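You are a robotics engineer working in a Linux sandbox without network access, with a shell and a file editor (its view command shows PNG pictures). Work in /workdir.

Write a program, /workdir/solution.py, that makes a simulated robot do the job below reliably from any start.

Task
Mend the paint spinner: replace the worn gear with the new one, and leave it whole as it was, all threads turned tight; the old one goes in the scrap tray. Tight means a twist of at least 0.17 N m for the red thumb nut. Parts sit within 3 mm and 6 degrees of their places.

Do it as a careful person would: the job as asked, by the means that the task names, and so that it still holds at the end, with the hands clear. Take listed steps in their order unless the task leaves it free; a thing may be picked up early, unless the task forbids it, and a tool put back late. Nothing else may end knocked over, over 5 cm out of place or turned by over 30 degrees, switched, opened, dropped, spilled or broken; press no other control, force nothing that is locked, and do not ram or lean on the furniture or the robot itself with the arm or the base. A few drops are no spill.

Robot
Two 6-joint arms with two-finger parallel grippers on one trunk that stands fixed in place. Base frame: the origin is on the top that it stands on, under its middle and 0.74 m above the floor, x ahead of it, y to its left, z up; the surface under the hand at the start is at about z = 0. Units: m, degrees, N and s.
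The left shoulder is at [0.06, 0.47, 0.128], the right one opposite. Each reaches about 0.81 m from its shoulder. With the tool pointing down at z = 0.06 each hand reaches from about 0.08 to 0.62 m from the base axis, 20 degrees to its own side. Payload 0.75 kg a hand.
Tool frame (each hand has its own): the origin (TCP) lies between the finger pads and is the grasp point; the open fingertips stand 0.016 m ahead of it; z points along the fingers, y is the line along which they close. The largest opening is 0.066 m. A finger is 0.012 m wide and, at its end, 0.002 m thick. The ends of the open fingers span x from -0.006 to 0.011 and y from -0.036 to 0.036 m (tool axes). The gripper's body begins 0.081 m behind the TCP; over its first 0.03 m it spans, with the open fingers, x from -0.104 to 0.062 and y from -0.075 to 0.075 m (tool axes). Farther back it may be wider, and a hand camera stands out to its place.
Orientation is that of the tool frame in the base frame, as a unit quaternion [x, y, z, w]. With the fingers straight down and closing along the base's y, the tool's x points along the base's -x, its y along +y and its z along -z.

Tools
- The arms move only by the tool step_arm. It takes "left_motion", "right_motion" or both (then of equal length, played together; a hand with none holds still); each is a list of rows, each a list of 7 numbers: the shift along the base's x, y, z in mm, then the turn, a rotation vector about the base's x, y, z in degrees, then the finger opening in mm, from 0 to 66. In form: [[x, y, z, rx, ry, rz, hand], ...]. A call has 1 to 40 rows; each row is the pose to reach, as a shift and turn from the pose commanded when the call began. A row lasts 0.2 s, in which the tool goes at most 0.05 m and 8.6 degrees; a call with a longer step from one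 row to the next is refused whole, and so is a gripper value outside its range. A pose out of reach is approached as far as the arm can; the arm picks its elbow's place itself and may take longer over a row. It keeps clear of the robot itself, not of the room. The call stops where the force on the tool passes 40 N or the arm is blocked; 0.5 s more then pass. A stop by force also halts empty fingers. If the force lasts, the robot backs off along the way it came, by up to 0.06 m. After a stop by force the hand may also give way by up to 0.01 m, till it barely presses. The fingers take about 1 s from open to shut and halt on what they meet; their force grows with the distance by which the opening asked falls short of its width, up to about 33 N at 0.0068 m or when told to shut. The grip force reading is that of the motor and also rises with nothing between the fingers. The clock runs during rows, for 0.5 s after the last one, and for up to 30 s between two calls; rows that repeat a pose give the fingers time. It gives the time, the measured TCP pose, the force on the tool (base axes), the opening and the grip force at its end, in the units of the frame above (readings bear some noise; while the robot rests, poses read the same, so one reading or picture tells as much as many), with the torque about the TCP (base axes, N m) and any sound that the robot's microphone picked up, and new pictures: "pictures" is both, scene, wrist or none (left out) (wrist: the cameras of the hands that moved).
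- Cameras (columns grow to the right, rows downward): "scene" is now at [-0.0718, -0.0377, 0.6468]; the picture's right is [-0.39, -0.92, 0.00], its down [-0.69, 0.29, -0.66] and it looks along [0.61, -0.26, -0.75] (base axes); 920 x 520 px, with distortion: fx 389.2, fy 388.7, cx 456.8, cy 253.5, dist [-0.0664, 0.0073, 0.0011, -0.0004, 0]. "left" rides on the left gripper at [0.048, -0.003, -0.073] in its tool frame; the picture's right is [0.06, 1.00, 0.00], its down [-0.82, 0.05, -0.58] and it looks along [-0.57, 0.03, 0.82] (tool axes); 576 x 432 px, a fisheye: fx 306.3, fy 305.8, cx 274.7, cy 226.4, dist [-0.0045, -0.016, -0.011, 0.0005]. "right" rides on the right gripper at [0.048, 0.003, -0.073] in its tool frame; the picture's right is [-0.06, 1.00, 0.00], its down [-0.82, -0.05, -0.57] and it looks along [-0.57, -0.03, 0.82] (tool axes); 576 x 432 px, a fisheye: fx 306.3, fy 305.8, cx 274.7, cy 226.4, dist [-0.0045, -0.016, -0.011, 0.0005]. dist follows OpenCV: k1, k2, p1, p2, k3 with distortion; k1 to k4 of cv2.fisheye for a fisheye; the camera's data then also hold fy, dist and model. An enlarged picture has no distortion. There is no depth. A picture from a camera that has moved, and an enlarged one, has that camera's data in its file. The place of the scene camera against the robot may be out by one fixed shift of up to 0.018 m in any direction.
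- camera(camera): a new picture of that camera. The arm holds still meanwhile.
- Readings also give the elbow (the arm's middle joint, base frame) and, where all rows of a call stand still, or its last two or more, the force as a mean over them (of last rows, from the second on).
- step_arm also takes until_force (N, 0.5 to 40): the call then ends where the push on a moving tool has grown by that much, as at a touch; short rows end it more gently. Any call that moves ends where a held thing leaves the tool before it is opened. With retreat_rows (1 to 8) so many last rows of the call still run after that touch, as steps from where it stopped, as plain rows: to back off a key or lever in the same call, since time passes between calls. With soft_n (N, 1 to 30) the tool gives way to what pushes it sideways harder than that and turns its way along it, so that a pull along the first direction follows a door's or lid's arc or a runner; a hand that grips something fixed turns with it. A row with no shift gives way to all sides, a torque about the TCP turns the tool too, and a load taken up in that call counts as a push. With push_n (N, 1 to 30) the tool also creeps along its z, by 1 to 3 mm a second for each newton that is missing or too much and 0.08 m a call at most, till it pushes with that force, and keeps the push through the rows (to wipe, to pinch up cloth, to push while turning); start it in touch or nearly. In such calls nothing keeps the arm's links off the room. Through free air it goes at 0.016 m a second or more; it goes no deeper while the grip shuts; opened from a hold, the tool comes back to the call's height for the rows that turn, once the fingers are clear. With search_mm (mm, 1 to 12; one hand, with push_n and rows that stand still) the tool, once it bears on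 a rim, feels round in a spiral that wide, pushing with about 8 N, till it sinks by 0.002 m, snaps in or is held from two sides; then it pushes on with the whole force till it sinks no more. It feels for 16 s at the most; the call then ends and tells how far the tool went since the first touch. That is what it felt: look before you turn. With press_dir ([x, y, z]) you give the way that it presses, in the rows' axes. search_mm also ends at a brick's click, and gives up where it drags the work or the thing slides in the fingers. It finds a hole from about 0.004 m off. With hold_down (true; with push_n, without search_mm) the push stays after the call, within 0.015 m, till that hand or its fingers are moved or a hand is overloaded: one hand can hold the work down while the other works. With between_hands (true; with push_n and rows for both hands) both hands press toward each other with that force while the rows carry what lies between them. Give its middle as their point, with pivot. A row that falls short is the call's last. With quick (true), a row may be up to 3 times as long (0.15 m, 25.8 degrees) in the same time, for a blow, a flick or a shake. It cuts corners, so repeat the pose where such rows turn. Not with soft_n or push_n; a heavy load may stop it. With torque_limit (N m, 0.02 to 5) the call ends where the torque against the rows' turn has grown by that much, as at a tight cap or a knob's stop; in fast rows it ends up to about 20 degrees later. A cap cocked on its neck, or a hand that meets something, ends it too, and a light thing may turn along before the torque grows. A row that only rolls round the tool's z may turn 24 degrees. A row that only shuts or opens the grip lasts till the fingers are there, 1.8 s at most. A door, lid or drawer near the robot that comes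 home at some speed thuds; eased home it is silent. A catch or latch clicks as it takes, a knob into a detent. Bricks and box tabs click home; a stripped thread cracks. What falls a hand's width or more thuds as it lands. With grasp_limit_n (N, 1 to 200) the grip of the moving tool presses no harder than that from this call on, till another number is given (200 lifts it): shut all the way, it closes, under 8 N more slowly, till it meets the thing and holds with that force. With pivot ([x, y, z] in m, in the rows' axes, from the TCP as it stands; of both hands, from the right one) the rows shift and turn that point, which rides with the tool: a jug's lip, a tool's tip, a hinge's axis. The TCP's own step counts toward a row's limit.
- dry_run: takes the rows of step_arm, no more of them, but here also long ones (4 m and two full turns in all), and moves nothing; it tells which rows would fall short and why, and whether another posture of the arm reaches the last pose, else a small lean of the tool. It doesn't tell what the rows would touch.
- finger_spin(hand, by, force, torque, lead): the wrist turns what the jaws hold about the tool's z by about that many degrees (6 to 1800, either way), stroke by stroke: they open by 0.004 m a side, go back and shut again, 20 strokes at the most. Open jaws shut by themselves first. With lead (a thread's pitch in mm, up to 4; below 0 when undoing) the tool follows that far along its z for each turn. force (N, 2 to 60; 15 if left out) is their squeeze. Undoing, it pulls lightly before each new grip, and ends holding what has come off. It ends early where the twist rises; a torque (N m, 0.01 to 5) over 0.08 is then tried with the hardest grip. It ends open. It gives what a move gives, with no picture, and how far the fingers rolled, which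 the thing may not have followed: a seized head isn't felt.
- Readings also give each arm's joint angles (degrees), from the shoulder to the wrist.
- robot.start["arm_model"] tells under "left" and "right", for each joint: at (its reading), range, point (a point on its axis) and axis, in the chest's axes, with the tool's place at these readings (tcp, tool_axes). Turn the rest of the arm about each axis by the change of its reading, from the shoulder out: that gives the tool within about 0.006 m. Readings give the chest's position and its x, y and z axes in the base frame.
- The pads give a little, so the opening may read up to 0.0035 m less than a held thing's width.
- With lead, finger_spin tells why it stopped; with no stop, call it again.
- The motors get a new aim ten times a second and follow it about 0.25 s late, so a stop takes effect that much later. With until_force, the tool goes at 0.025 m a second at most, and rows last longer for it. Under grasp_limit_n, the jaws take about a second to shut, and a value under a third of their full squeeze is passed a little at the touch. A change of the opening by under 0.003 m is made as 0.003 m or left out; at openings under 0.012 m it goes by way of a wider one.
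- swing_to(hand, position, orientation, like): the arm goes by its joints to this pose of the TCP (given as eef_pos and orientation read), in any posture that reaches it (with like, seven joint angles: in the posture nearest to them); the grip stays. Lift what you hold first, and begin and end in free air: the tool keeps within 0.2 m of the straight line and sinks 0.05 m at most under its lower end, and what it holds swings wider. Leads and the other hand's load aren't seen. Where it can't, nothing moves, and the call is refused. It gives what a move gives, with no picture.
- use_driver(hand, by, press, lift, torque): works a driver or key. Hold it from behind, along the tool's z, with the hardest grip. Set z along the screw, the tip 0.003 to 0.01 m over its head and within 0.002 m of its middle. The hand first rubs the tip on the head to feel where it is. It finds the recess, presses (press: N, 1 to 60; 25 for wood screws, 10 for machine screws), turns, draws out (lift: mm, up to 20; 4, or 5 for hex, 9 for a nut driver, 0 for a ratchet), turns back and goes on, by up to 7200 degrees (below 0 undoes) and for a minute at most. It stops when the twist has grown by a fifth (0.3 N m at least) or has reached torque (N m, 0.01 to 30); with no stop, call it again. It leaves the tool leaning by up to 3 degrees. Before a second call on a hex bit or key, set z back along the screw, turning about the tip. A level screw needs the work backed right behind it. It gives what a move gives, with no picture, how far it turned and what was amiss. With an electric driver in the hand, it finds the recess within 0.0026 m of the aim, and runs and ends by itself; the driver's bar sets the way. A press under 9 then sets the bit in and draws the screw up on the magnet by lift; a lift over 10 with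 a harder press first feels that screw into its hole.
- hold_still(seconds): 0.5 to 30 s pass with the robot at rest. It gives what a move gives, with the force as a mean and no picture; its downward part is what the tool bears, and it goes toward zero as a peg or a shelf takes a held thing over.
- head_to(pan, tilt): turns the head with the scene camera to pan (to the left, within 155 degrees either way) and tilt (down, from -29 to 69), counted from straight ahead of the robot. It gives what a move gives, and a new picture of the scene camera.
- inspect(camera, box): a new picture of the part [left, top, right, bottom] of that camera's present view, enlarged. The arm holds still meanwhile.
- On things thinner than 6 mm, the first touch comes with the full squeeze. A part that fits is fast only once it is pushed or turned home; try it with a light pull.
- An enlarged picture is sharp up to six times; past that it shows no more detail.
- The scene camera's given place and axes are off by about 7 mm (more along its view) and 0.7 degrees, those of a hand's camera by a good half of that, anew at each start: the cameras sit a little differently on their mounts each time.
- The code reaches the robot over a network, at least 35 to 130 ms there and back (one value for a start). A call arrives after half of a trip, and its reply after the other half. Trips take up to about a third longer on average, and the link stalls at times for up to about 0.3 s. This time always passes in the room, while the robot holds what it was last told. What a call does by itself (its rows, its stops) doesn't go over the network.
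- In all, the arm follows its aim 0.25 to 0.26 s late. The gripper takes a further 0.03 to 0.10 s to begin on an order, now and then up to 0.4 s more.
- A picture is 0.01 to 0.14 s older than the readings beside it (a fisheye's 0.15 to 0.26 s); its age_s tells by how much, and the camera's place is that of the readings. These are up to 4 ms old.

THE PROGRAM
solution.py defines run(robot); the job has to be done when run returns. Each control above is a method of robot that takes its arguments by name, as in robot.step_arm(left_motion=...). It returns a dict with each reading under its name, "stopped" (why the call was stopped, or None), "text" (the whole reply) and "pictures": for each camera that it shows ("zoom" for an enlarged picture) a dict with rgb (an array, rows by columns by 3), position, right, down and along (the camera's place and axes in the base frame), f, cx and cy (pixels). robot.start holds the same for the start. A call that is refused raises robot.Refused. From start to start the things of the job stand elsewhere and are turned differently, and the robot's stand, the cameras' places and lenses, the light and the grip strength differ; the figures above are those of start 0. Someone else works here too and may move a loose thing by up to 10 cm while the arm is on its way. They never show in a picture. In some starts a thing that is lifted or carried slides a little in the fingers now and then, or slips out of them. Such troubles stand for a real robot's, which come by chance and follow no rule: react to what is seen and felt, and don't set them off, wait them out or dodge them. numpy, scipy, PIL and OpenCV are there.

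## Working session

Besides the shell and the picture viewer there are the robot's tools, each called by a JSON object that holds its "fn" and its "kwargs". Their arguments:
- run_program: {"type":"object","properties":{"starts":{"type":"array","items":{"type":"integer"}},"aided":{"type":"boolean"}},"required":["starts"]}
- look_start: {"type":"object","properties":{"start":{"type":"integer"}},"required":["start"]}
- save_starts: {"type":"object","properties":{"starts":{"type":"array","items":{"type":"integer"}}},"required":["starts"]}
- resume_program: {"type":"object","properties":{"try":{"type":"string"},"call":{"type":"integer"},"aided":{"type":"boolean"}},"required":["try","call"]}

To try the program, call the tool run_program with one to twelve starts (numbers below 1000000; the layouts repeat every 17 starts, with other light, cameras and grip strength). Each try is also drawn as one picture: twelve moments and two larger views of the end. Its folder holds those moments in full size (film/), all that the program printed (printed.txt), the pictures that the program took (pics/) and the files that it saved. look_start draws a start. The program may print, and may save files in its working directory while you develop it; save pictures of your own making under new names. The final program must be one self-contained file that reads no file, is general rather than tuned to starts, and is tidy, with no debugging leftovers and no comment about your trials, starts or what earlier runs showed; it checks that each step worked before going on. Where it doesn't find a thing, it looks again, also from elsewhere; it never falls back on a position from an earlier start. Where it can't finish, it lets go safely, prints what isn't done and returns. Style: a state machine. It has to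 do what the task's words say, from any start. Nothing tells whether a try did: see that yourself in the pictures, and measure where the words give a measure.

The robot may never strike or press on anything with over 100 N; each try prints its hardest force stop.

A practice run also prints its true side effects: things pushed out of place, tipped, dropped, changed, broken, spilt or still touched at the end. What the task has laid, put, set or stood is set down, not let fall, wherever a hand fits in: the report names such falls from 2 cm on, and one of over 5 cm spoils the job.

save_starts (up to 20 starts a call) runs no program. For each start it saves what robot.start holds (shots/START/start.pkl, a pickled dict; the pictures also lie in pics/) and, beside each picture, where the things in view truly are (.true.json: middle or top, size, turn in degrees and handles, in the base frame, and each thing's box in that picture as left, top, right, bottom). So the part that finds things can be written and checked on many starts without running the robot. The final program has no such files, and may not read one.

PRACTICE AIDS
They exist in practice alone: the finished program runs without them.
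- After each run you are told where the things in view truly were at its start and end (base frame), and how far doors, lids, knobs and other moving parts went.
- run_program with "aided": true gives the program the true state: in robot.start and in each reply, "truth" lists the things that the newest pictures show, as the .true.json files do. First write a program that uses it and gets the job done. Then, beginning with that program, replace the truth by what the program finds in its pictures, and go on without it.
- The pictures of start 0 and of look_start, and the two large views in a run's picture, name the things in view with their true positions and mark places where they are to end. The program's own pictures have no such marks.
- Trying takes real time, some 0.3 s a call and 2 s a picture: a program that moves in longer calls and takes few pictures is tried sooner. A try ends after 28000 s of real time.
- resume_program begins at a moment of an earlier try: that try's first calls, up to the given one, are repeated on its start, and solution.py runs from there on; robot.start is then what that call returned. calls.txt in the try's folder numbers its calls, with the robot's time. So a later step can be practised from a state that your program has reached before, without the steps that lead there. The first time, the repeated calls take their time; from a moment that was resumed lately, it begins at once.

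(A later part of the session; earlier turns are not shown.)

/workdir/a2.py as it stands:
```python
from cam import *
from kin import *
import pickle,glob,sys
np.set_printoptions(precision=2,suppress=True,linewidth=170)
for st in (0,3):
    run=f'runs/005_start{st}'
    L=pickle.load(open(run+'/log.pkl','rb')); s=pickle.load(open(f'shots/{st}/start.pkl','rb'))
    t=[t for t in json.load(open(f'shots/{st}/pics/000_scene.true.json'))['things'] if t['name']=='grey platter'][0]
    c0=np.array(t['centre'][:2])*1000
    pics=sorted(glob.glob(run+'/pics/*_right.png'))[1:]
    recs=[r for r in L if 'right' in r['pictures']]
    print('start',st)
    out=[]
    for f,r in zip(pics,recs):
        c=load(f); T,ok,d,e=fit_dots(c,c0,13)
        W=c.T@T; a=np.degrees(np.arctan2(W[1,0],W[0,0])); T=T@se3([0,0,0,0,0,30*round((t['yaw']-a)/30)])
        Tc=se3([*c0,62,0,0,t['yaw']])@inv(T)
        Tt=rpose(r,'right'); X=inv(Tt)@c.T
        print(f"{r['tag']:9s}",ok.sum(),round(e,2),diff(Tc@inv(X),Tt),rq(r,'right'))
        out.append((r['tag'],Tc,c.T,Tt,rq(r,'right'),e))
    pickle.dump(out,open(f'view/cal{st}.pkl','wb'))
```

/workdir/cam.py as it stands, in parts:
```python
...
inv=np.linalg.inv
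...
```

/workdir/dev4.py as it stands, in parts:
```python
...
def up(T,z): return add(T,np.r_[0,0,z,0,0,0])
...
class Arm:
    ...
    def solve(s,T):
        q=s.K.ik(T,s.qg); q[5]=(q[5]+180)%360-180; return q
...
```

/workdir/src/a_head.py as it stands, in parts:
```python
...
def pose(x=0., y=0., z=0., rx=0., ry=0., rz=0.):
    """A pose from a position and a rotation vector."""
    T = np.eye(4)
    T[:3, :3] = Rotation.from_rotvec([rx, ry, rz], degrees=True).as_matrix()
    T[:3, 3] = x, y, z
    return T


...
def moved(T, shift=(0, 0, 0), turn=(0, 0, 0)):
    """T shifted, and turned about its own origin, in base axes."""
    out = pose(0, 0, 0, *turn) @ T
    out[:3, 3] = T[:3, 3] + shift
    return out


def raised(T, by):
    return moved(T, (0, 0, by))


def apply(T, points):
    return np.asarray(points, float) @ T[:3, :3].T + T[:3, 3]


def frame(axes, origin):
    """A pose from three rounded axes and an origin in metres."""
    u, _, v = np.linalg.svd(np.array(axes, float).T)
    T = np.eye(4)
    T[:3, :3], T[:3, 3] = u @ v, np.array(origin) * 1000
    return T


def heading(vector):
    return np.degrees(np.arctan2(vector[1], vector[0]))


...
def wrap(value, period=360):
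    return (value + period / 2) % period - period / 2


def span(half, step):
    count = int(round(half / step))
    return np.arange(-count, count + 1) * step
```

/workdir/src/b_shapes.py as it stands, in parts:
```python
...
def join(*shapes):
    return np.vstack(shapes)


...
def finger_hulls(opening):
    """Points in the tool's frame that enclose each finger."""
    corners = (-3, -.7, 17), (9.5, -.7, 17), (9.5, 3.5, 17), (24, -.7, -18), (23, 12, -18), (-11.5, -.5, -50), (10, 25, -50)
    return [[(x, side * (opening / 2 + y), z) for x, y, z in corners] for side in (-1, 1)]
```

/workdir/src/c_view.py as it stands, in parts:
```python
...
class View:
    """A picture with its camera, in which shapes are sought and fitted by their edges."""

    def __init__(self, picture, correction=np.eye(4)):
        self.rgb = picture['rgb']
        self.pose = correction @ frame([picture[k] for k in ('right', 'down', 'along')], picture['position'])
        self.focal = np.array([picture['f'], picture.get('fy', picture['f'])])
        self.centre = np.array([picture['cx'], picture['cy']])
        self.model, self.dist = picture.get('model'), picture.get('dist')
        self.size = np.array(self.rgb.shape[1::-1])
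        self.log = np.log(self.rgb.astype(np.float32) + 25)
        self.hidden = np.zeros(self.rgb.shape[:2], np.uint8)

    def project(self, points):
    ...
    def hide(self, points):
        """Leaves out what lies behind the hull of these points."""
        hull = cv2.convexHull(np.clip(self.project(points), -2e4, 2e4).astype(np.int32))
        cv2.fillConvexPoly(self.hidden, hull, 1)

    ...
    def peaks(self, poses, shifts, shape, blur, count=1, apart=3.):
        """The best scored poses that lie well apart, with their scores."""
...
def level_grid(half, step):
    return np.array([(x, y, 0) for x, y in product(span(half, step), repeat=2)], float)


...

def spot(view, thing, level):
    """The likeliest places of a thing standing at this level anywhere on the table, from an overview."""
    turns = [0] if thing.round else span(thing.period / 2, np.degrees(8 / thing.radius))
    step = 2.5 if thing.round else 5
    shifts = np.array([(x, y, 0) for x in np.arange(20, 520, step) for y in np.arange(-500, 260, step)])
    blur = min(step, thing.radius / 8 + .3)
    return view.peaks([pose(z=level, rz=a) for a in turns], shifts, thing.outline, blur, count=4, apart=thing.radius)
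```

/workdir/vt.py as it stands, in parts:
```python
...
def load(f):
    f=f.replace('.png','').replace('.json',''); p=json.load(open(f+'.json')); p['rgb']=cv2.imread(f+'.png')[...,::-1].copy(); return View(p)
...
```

```bash
cd /workdir; python3 a2.py 2>&1 | cut -c1-170 | head -70
```

```text
start 0
none      44 0.1 [-0.6   0.92 -1.82  0.63 -0.91  2.67] [ 58.4  23.3  77.5  -0.1  82.9 -26.5]
none      42 0.23 [-0.39  1.2  -1.83  0.57 -1.05  2.63] [ 58.4  23.3  77.5   1.8  80.7 -23.7]
none      45 0.16 [-0.68  0.98 -2.2   0.6  -0.94  2.66] [ 57.7  23.3  77.    0.7  84.  -25.7]
none      43 0.11 [-0.57  1.44 -1.97  0.61 -0.88  2.71] [ 58.7  23.3  78.1   0.   81.9 -24.9]
none      42 0.09 [-0.35  1.18 -2.28  0.55 -1.03  2.63] [ 58.1  21.8  78.3   1.5  80.9 -25.8]
none      40 0.11 [-0.42  1.12 -1.93  0.54 -1.06  2.69] [ 58.   21.7  79.5   0.7  79.2 -24.8]
none      43 0.11 [-0.49  1.07 -2.05  0.56 -0.98  2.65] [ 58.8  22.6  75.6   0.1  83.6 -23.6]
d16x1     43 0.12 [ 0.14  1.42 -1.89  0.59 -1.18  2.71] [ 59.4  21.3  79.3  -0.5  78.9 -24.8]
d16x1     39 0.14 [-0.61  0.87 -1.86  0.61 -1.06  2.59] [ 57.5  24.2  76.6   2.4  80.7 -27.7]
d16x1     41 0.1 [-0.56  1.14 -1.81  0.53 -1.08  2.64] [ 59.7  21.8  77.4   0.5  81.1 -22.6]
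d16x1     39 0.1 [-0.62  1.37 -1.82  0.53 -1.04  2.68] [ 58.9  23.7  76.4  -0.1  80.8 -26.2]
d16x1     43 0.16 [-0.36  1.04 -2.02  0.57 -0.92  2.69] [ 59.9  23.7  75.9  -0.3  84.2 -21.4]
d16x1     44 0.13 [-0.72  1.14 -1.98  0.51 -0.92  2.65] [ 58.3  24.   74.2   0.1  85.6 -23.3]
d16x1     42 0.11 [-0.62  1.06 -2.12  0.5  -1.03  2.69] [ 59.2  21.1  78.5  -0.8  81.1 -22.8]
yaw-60    42 0.1 [ 0.27  1.98 -2.29  0.16 -0.95  2.66] [58.8 23.6 74.8  0.5 84.8 34.1]
yaw-60    42 0.11 [ 1.56  1.57 -2.06 -0.08 -0.6   2.66] [58.2 23.3 75.9  1.7 82.9 93.2]
yaw60     42 0.1 [ 0.55  1.8  -2.05  0.12 -0.94  2.65] [58.2 23.3 75.4  0.8 84.4 34.6]
yaw60     44 0.12 [-0.57  1.04 -1.93  0.56 -0.95  2.66] [ 58.8  23.3  74.8  -0.9  84.8 -24.8]
yaw60     43 0.11 [-0.22 -0.18 -1.85  0.76 -0.6   2.67] [ 59.2  23.1  76.2  -1.8  82.6 -84. ]
yaw60     44 0.19 [ 1.51 -0.76 -1.88  0.44 -0.29  2.69] [  59.2   22.    77.8   -1.    80.6 -144.7]
yaw-60    45 0.13 [-0.12 -0.15 -1.95  0.74 -0.54  2.69] [ 59.2  22.   76.9  -1.8  82.7 -84.8]
yaw-60    44 0.08 [-0.33  1.33 -1.79  0.56 -0.96  2.66] [ 59.2  22.9  75.3  -0.9  84.7 -25.2]
yaw2      44 0.1 [-0.47  0.96 -1.84  0.57 -0.92  2.67] [ 59.2  22.9  75.3  -0.8  84.7 -26.7]
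yaw2      44 0.18 [-0.67  1.09 -1.91  0.56 -0.9   2.69] [ 59.2  22.9  75.3  -1.1  84.5 -28.5]
yaw2      44 0.1 [-0.5   0.96 -1.9   0.56 -0.93  2.66] [ 59.2  22.9  75.1  -1.1  84.7 -30.6]
yaw-2     44 0.09 [-0.58  1.11 -1.94  0.56 -0.93  2.66] [ 59.2  22.9  75.1  -0.9  84.7 -29.2]
yaw-2     45 0.18 [-0.42  1.06 -1.98  0.58 -0.92  2.69] [ 59.2  22.9  75.1  -1.   84.9 -27.3]
yaw-2     43 0.1 [-0.55  1.08 -1.95  0.6  -0.95  2.67] [ 59.2  22.9  75.1  -0.8  84.7 -25.3]
yaw-2     44 0.09 [-0.49  1.14 -2.11  0.54 -0.96  2.67] [ 59.2  22.9  75.1  -0.8  84.9 -23.3]
yaw2      42 0.09 [-0.47  1.17 -2.01  0.56 -0.97  2.66] [ 59.2  22.9  75.1  -0.8  84.6 -24.9]
yaw2      44 0.11 [-0.43  1.01 -1.96  0.59 -0.95  2.68] [ 59.2  23.   75.   -1.   84.9 -26.8]
start 3
none      44 0.11 [-0.67 -0.27 -3.75 -0.54 -0.88 -0.3 ] [ 52.7  50.2  30.3  -0.1 102.9 -37.2]
none      42 0.14 [-0.55 -0.03 -3.8  -0.52 -0.82 -0.31] [ 52.4  50.2  29.2   1.9 101.8 -34.2]
none      45 0.11 [-0.82  0.2  -3.72 -0.51 -0.82 -0.3 ] [ 52.   50.9  27.    0.2 105.2 -36.3]
none      43 0.11 [-0.49 -0.22 -3.79 -0.56 -0.89 -0.22] [ 52.6  50.4  32.3  -0.2 101.1 -36.3]
none      42 0.15 [-0.32  0.04 -3.83 -0.55 -0.81 -0.24] [ 52.1  48.1  33.8   1.4  99.3 -36.5]
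none      40 0.1 [-0.29  0.06 -3.98 -0.56 -0.83 -0.17] [ 52.1  47.8  37.2   0.6  96.7 -36. ]
none      43 0.13 [-0.65  0.25 -3.93 -0.5  -0.83 -0.36] [ 52.9  52.2  23.9  -0.1 105.6 -34.9]
d16x1     42 0.11 [-0.48 -0.38 -3.88 -0.64 -0.76 -0.21] [ 53.1  46.   37.6  -0.1  96.  -36.1]
d16x1     39 0.11 [-0.78 -0.12 -3.99 -0.52 -0.77 -0.36] [ 51.9  54.8  21.4   2.5 105.1 -37.8]
d16x1     42 0.17 [-0.43  0.03 -3.95 -0.5  -0.83 -0.3 ] [ 53.5  49.5  29.9   0.8 101.2 -33.6]
d16x1     39 0.11 [-0.43  0.17 -3.99 -0.51 -0.86 -0.27] [ 52.9  52.7  27.1  -0.2 102.2 -37.4]
d16x1     41 0.1 [-0.51  0.06 -3.9  -0.52 -0.9  -0.34] [ 53.7  52.   26.   -0.4 105.8 -32.8]
d16x1     45 0.2 [-1.15 -0.17 -4.01 -0.55 -0.8  -0.45] [ 52.3  57.3  14.9   0.  111.4 -34.2]
d16x1     43 0.11 [-0.5   0.14 -3.61 -0.47 -0.86 -0.22] [ 53.1  45.6  36.9  -0.7  97.9 -34.4]
yaw-60    42 0.15 [-0.12  1.23 -3.9  -0.65 -1.15 -0.34] [ 52.9  53.9  22.1  -0.2 107.6  23. ]
yaw-60    44 0.24 [ 0.92  1.82 -4.47 -1.   -1.24 -0.34] [ 52.5  52.3  23.7   1.1 106.6  83. ]
yaw60     43 0.11 [-0.39  1.45 -4.05 -0.64 -1.14 -0.39] [ 52.5  53.8  20.   -0.2 108.9  23.6]
yaw60     44 0.09 [-0.48 -0.04 -4.01 -0.52 -0.86 -0.35] [ 52.6  52.4  24.4  -0.9 106.1 -36.1]
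yaw60     44 0.1 [ 0.56 -1.05 -3.75 -0.75 -0.58 -0.29] [ 52.7  49.1  31.3  -1.3 101.2 -96.2]
yaw60     43 0.11 [ 1.6  -0.49 -4.02 -1.09 -0.61 -0.27] [  52.7   48.9   31.7    0.   101.1 -156.1]
yaw-60    44 0.11 [ 0.41 -0.8  -3.75 -0.72 -0.57 -0.32] [ 52.7  48.9  29.3  -1.  102.3 -97. ]
yaw-60    45 0.1 [-0.26  0.08 -3.83 -0.47 -0.85 -0.35] [ 52.8  50.7  26.2  -1.1 105.1 -37. ]
yaw2      45 0.12 [-0.47  0.03 -3.78 -0.49 -0.82 -0.34] [ 52.8  50.8  26.   -1.1 105.1 -38.2]
yaw2      45 0.11 [-0.66  0.04 -3.82 -0.49 -0.83 -0.35] [ 52.8  51.1  25.4  -1.2 105.4 -40.4]
yaw2      45 0.1 [-0.37  0.15 -3.58 -0.5  -0.79 -0.36] [ 52.8  51.1  25.4  -1.2 105.3 -42.3]
yaw-2     45 0.1 [-0.67 -0.12 -3.77 -0.51 -0.8  -0.35] [ 52.8  51.1  25.6  -1.3 105.2 -41. ]
yaw-2     46 0.27 [-0.71  0.2  -3.67 -0.52 -0.86 -0.34] [ 52.8  51.1  25.6  -1.3 105.2 -39.1]
yaw-2     45 0.1 [-0.79 -0.34 -3.06 -0.53 -0.73 -0.35] [ 52.8  51.6  24.4  -1.3 106.  -37. ]
yaw-2     45 0.14 [-0.58  0.29 -3.81 -0.51 -0.83 -0.35] [ 52.8  51.6  24.5  -1.3 105.9 -35.1]
yaw2      46 0.24 [-0.41  0.09 -3.69 -0.51 -0.79 -0.37] [ 52.8  51.6  24.5  -1.3 105.9 -36. ]
yaw2      45 0.12 [-0.42  0.06 -3.79 -0.52 -0.78 -0.35] [ 52.8  51.6  24.6  -1.3 105.8 -38. ]
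```

```bash
cd /workdir; python3 - <<'E'
import re
p='src/c_view.py'; s=open(p).read()
s=s.replace('''    def __init__(self, picture, correction=np.eye(4)):
        self.rgb = picture['rgb']
        self.pose = correction @ frame([picture[k] for k in ('right', 'down', 'along')], picture['position'])
''','''    def __init__(self, picture):
        self.rgb = picture['rgb']
        self.pose = frame([picture[k] for k in ('right', 'down', 'along')], picture['position'])
''')
i=s.index('def spot(')
s=s[:i]+'''def spot(view, thing, middle, half, count=3):
    """The likeliest poses of a thing that stands within half mm of the middle, from an overview."""
    turns = [0] if thing.round else span(thing.period / 2, np.degrees(6 / thing.radius))
    step = 2.5 if thing.round else 4
    outline = thing.rough[norm(thing.rough[:, :2], axis=1) > 5]
    found = view.peaks([middle @ pose(rz=a) for a in turns], level_grid(half, step), outline[::1 + len(outline) // 40],
                       min(step, thing.radius / 8 + .3), count, apart=thing.radius)
    return [T for T, score in found if score > .4]
'''
open(p,'w').write(s)
E
cat > src/d_arm.py <<'E'

# ------------------------------------------------------------------------------------------ arm

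class Setback(Exception):
    """A step did not work out."""


class Arm:
    """One arm with its camera. The joints sag and stick, so each command leads the wanted pose by that much."""

    JOINTS = [0, 1, 3, 4, 5, 6]
    SHAKE = np.array([.7, 1.1, .9, .5, .6, .8])
    HAND = 200          # from the wrist to the TCP
    STRETCH = 565       # the farthest that the wrist is sent from the shoulder

    def __init__(self, robot, side):
        start, model = robot.start, robot.start['arm_model'][side]
        chest = frame(start['chest axes'], start['chest position'])
        self.robot, self.side = robot, side
        self.zero = np.array(model['at'])[self.JOINTS]
        self.points = apply(chest, 1000 * np.array(model['point'])[self.JOINTS])
        self.axes = np.array(model['axis'])[self.JOINTS] @ chest[:3, :3].T
        self.home = chest @ frame(model['tool_axes'], model['tcp'])
        self.shoulder = self.points[1]
        self.read(start)
        self.goal = self.command = self.pose
        self.goal_joints, self.slack, self.trim = self.joints, np.zeros(6), np.zeros(6)
        self.opening = 66
        self.lens = View(start['pictures'][side])
        self.mount = self.true_mount = inv(self.pose) @ self.lens.pose

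    # kinematics

    def forward(self, joints):
        """The tool's pose at these joint angles, and how it changes with each of them."""
        T, points, axes = np.eye(4), [], []
        turns = Rotation.from_rotvec(self.axes * (joints - self.zero)[:, None], degrees=True).as_matrix()
        for point, axis, turn in zip(self.points, self.axes, turns):
            points.append(apply(T, point))
            axes.append(T[:3, :3] @ axis)
            T = T @ np.block([[turn, (point - turn @ point)[:, None]], [np.eye(4)[3]]])
        T = T @ self.home
        return T, np.c_[np.radians(np.cross(axes, T[:3, 3] - points)), axes].T

    def inverse(self, T, seed=None):
        """The joint angles for a pose, with the elbow up."""
        waist = self.bearing(T)
        joints = np.array([waist, 20, 80, 0, 80, wrap(waist + 180 - heading(T[:3, 0]))] if seed is None else seed)
        for _ in range(40):
            here, slopes = self.forward(joints)
            miss = gap(T, here)
            if abs(miss).max() < 1e-3:
                break
            change = np.linalg.solve(slopes.T @ slopes + 1e-3 * np.eye(6), slopes.T @ miss)
            joints = joints + change * min(1, 15 / abs(change).max())
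        return joints

    def bearing(self, T):
        return heading(T[:3, 3] - self.shoulder)

    def reach(self, T):
        return norm((T[:3, 3] - self.shoulder)[:2])

    def swung(self, T, rise):
        """The pose that the shoulder alone makes of T in raising it by so much."""
        turn = np.cross(T[:3, 3] - self.shoulder, [0, 0, 1]) * np.degrees(rise / self.reach(T) ** 2)
        return pose(*self.shoulder, *turn) @ pose(*-self.shoulder) @ T

    def leaned(self, T):
        """T with the fingers leaning outward as far as it takes to reach it."""
        axis = np.cross(T[:3, 3] - self.shoulder, [0, 0, 1]) / self.reach(T)
        for lean in range(50):
            L = moved(T, turn=axis * lean)
            if norm(apply(L, [0, 0, -self.HAND]) - self.shoulder) < self.STRETCH:
                return L
        raise Setback('a place is out of reach')

    # commands

    def read(self, reply):
        side = self.side
        self.pose = frame(Rotation.from_quat(reply[f'{side}_orientation']).as_matrix().T, reply[f'{side}_eef_pos'])
        self.joints = self.inverse(self.pose, np.array(reply[f'{side}_joint angles'])[self.JOINTS])
        self.width = 1000 * reply[f'{side}_width']
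        self.twist = self.pose[:3, 2] @ reply[f'{side}_wrist_torque']

    def lead(self, offset=0):
        """The command that brings the joints to their goal against sag and friction."""
        reach = self.reach(self.goal) / 1000
        sag = np.array([0, 3.1 * reach - .35, .55, 0, 0, 0]) - self.trim
        friction = np.array([.28, 1.7 * reach, .5, .17, .22, .35])
        return self.forward(self.goal_joints - sag + friction * self.slack + offset)[0]

    def aim(self, joints):
        self.slack = np.clip(self.slack + (joints - self.goal_joints) / .12, -1, 1)
        self.goal_joints, self.goal = joints, self.forward(joints)[0]
        return self.lead()

    def path(self, T, step):
        """The commands for a straight way to T in rows of at most step mm."""
        first, last, origin = self.goal_joints, self.inverse(T), self.goal[:3, 3]
        way = gap(T, self.goal)
        turn = max(norm(way[3:]), abs((last - first) @ [-1, 0, 0, 0, 0, 1]))
        count, commands = int(np.ceil(max(norm(way[:3]) / step, turn / 6.5, 1))), []
        for share in np.arange(1, count + 1) / count:
            between = self.forward(first + share * (last - first))[0]
            between[:3, 3] = origin + share * way[:3]
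            commands.append(self.aim(self.inverse(between, self.goal_joints)))
        return commands

    def play(self, rows, **options):
        motion = [[*map(float, row), self.opening] for row in rows]
        reply = self.robot.step_arm(**{f'{self.side}_motion': motion}, **options)
        self.read(reply)
        if reply['stopped'] or norm(gap(self.pose, self.goal)[:3]) > 30:
            self.swing(raised(self.pose, 5))
            raise Setback(f'the arm stopped short ({reply["stopped"]})')

    def send(self, commands, **options):
        if len(commands) > 24:
            self.send(commands[:-24], **options)
        rows, self.command = [gap(C, self.command) for C in commands[-24:]], commands[-1]
        self.play(rows, **options)

    # moves

    def swing(self, T):
        """Goes to T by the joints, and sets the tracked command anew."""
        self.command = self.aim(self.inverse(T))
        like = np.insert(self.goal_joints, 2, 0)
        self.read(self.robot.swing_to(hand=self.side, position=(self.command[:3, 3] / 1000).tolist(), like=like.tolist(),
                                      orientation=Rotation.from_matrix(self.command[:3, :3]).as_quat().tolist()))

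    def move(self, *poses, step=35):
        """Goes through the poses and comes to rest without straining against the joints' friction."""
        commands = [C for T in poses for C in self.path(T, step)]
        self.slack[:] = 0
        self.send(commands + [commands[-1], self.lead()])

    def press(self, T, step=4):
        """Goes toward T and keeps pushing if something is in the way."""
        self.send(self.path(T, step))

    def relax(self):
        """Stays where the tool is, pushing on nothing."""
        self.aim(self.joints)
        self.slack[:] = 0
        self.send([self.lead()])

    def settle(self, T, step=25):
        """Goes to T and shakes the joints loose, so that they come to rest in the middle of their friction."""
        commands = self.path(T, step)
        self.slack[:] = 0
        self.send(commands + [self.lead(self.SHAKE * (1 - .08 * k) * (-1) ** k) for k in range(10)] + [self.lead()])
        self.trim += .6 * np.clip(self.goal_joints - self.joints, -.6, .6)

    def roll(self, to, advance=0., step=24):
        """Turns the last joint alone to this angle, while the tool advances along its axis."""
        first, by = self.command, to - self.goal_joints[5]
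        shares = np.linspace(0, 1, int(np.ceil(abs(by) / step + .01)) + 1)[1:]
        self.goal, self.command = (T @ pose(z=advance, rz=by) for T in (self.goal, first))
        self.goal_joints = self.inverse(self.goal, [*self.goal_joints[:5], to])
        self.play([np.r_[first[:3, 2] * advance, first[:3, 2] * by] * share for share in shares])

    def grip(self, opening, force=20):
        self.opening = opening
        self.send([self.command], grasp_limit_n=force)

    # camera

    def look(self, points=None):
        """A view from the hand: enlarged round these points, or whole."""
        if points is None:
            view = View(self.robot.camera(camera=self.side)['pictures'][self.side])
        else:
            self.lens.pose = self.pose @ self.true_mount
            uv = self.lens.project(points)
            half = np.clip(np.ptp(uv, axis=0).max() / 2, 50, 200)
            middle = np.clip((uv.min(0) + uv.max(0)) / 2, half, self.lens.size - half)
            box = np.r_[middle - half, middle + half].astype(int).tolist()
            view = View(self.robot.inspect(camera=self.side, box=box)['pictures']['zoom'])
        self.pose = view.pose @ inv(self.mount)
        view.pose = self.pose @ self.true_mount
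        for hull in finger_hulls(self.width):
            view.hide(apply(self.pose, hull))
        return view
E
cat > g9.py <<'E'
from vt import *
import sys
for i in range(17):
    v=load(f'shots/{i}/pics/000_scene'); t={x['name']:x for x in json.load(open(f'shots/{i}/pics/000_scene.true.json'))['things']}; line=f'{i:2d}'
    for th,n,z in((PLATTER,'grey platter',58),(NUT,'red thumb nut',78),(NEW,'new gear',8),(TRAY,'scrap tray',8)):
        t0=time.time(); c=np.array(t[n]['centre'][:2])*1000; P=spot(v,th,pose(270,-150,z),320)
        line+=' | '+' '.join('%s'%('*%2d'%norm(T[:2,3]-c) if norm(T[:2,3]-c)<35 else ' - ') for T in P[:3])+' %.1fs'%(time.time()-t0)
    print(line)
E
python3 g9.py
```

```text
 0 | *12 0.4s | *10  -   -  0.3s | *12  -   -  0.2s | * 7 2.0s
 1 | *10 0.4s | *10  -   -  0.3s | * 9  -   -  0.2s | * 7 2.0s
 2 | * 8 0.4s | * 8  -   -  0.3s | * 9  -   -  0.2s | *11 2.5s
 3 | *10 0.4s | * 8  -   -  0.3s | *12  -   -  0.2s | * 8 2.4s
 4 | * 9 0.4s | * 9  -   -  0.3s | *10  -   -  0.2s | *15 2.5s
 5 | *11 0.4s | * 9  -   -  0.4s | *12  -   -  0.3s | * 9 2.6s
 6 | *14 0.4s | *11  -   -  0.3s | *16  -   -  0.2s | *20 2.3s
 7 | * 9 0.4s | * 6  -   -  0.3s | *10  -   -  0.2s | * 5 2.3s
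 8 | *13 0.4s | *16  -   -  0.3s | *12  -   -  0.2s | *21 2.2s
 9 | * 7 0.3s | * 9  -   -  0.3s | * 7  -   -  0.2s | *11 2.1s
10 | * 6 0.4s | * 8  -   -  0.3s | *11  -   -  0.2s | *19 2.2s
11 | *19 0.3s | *20  -   -  0.3s | *18  -   -  0.2s | *20 2.3s
12 | *10 0.4s | *12  -   -  0.3s | *10  -   -  0.2s | *10 2.4s
13 | *11 0.3s | * 8  -   -  0.3s | *11  -   -  0.2s | *10 2.6s
14 | * 9 0.5s | * 9  -   -  0.4s | *11  -   -  0.3s | * 6 2.8s
15 | *21 0.5s | *22  -   -  0.4s | *22  -   -  0.3s | *26 2.9s
16 | * 4 0.4s | * 6  -   -  0.3s | * 2  -   -  0.2s | * 7 2.4s
```

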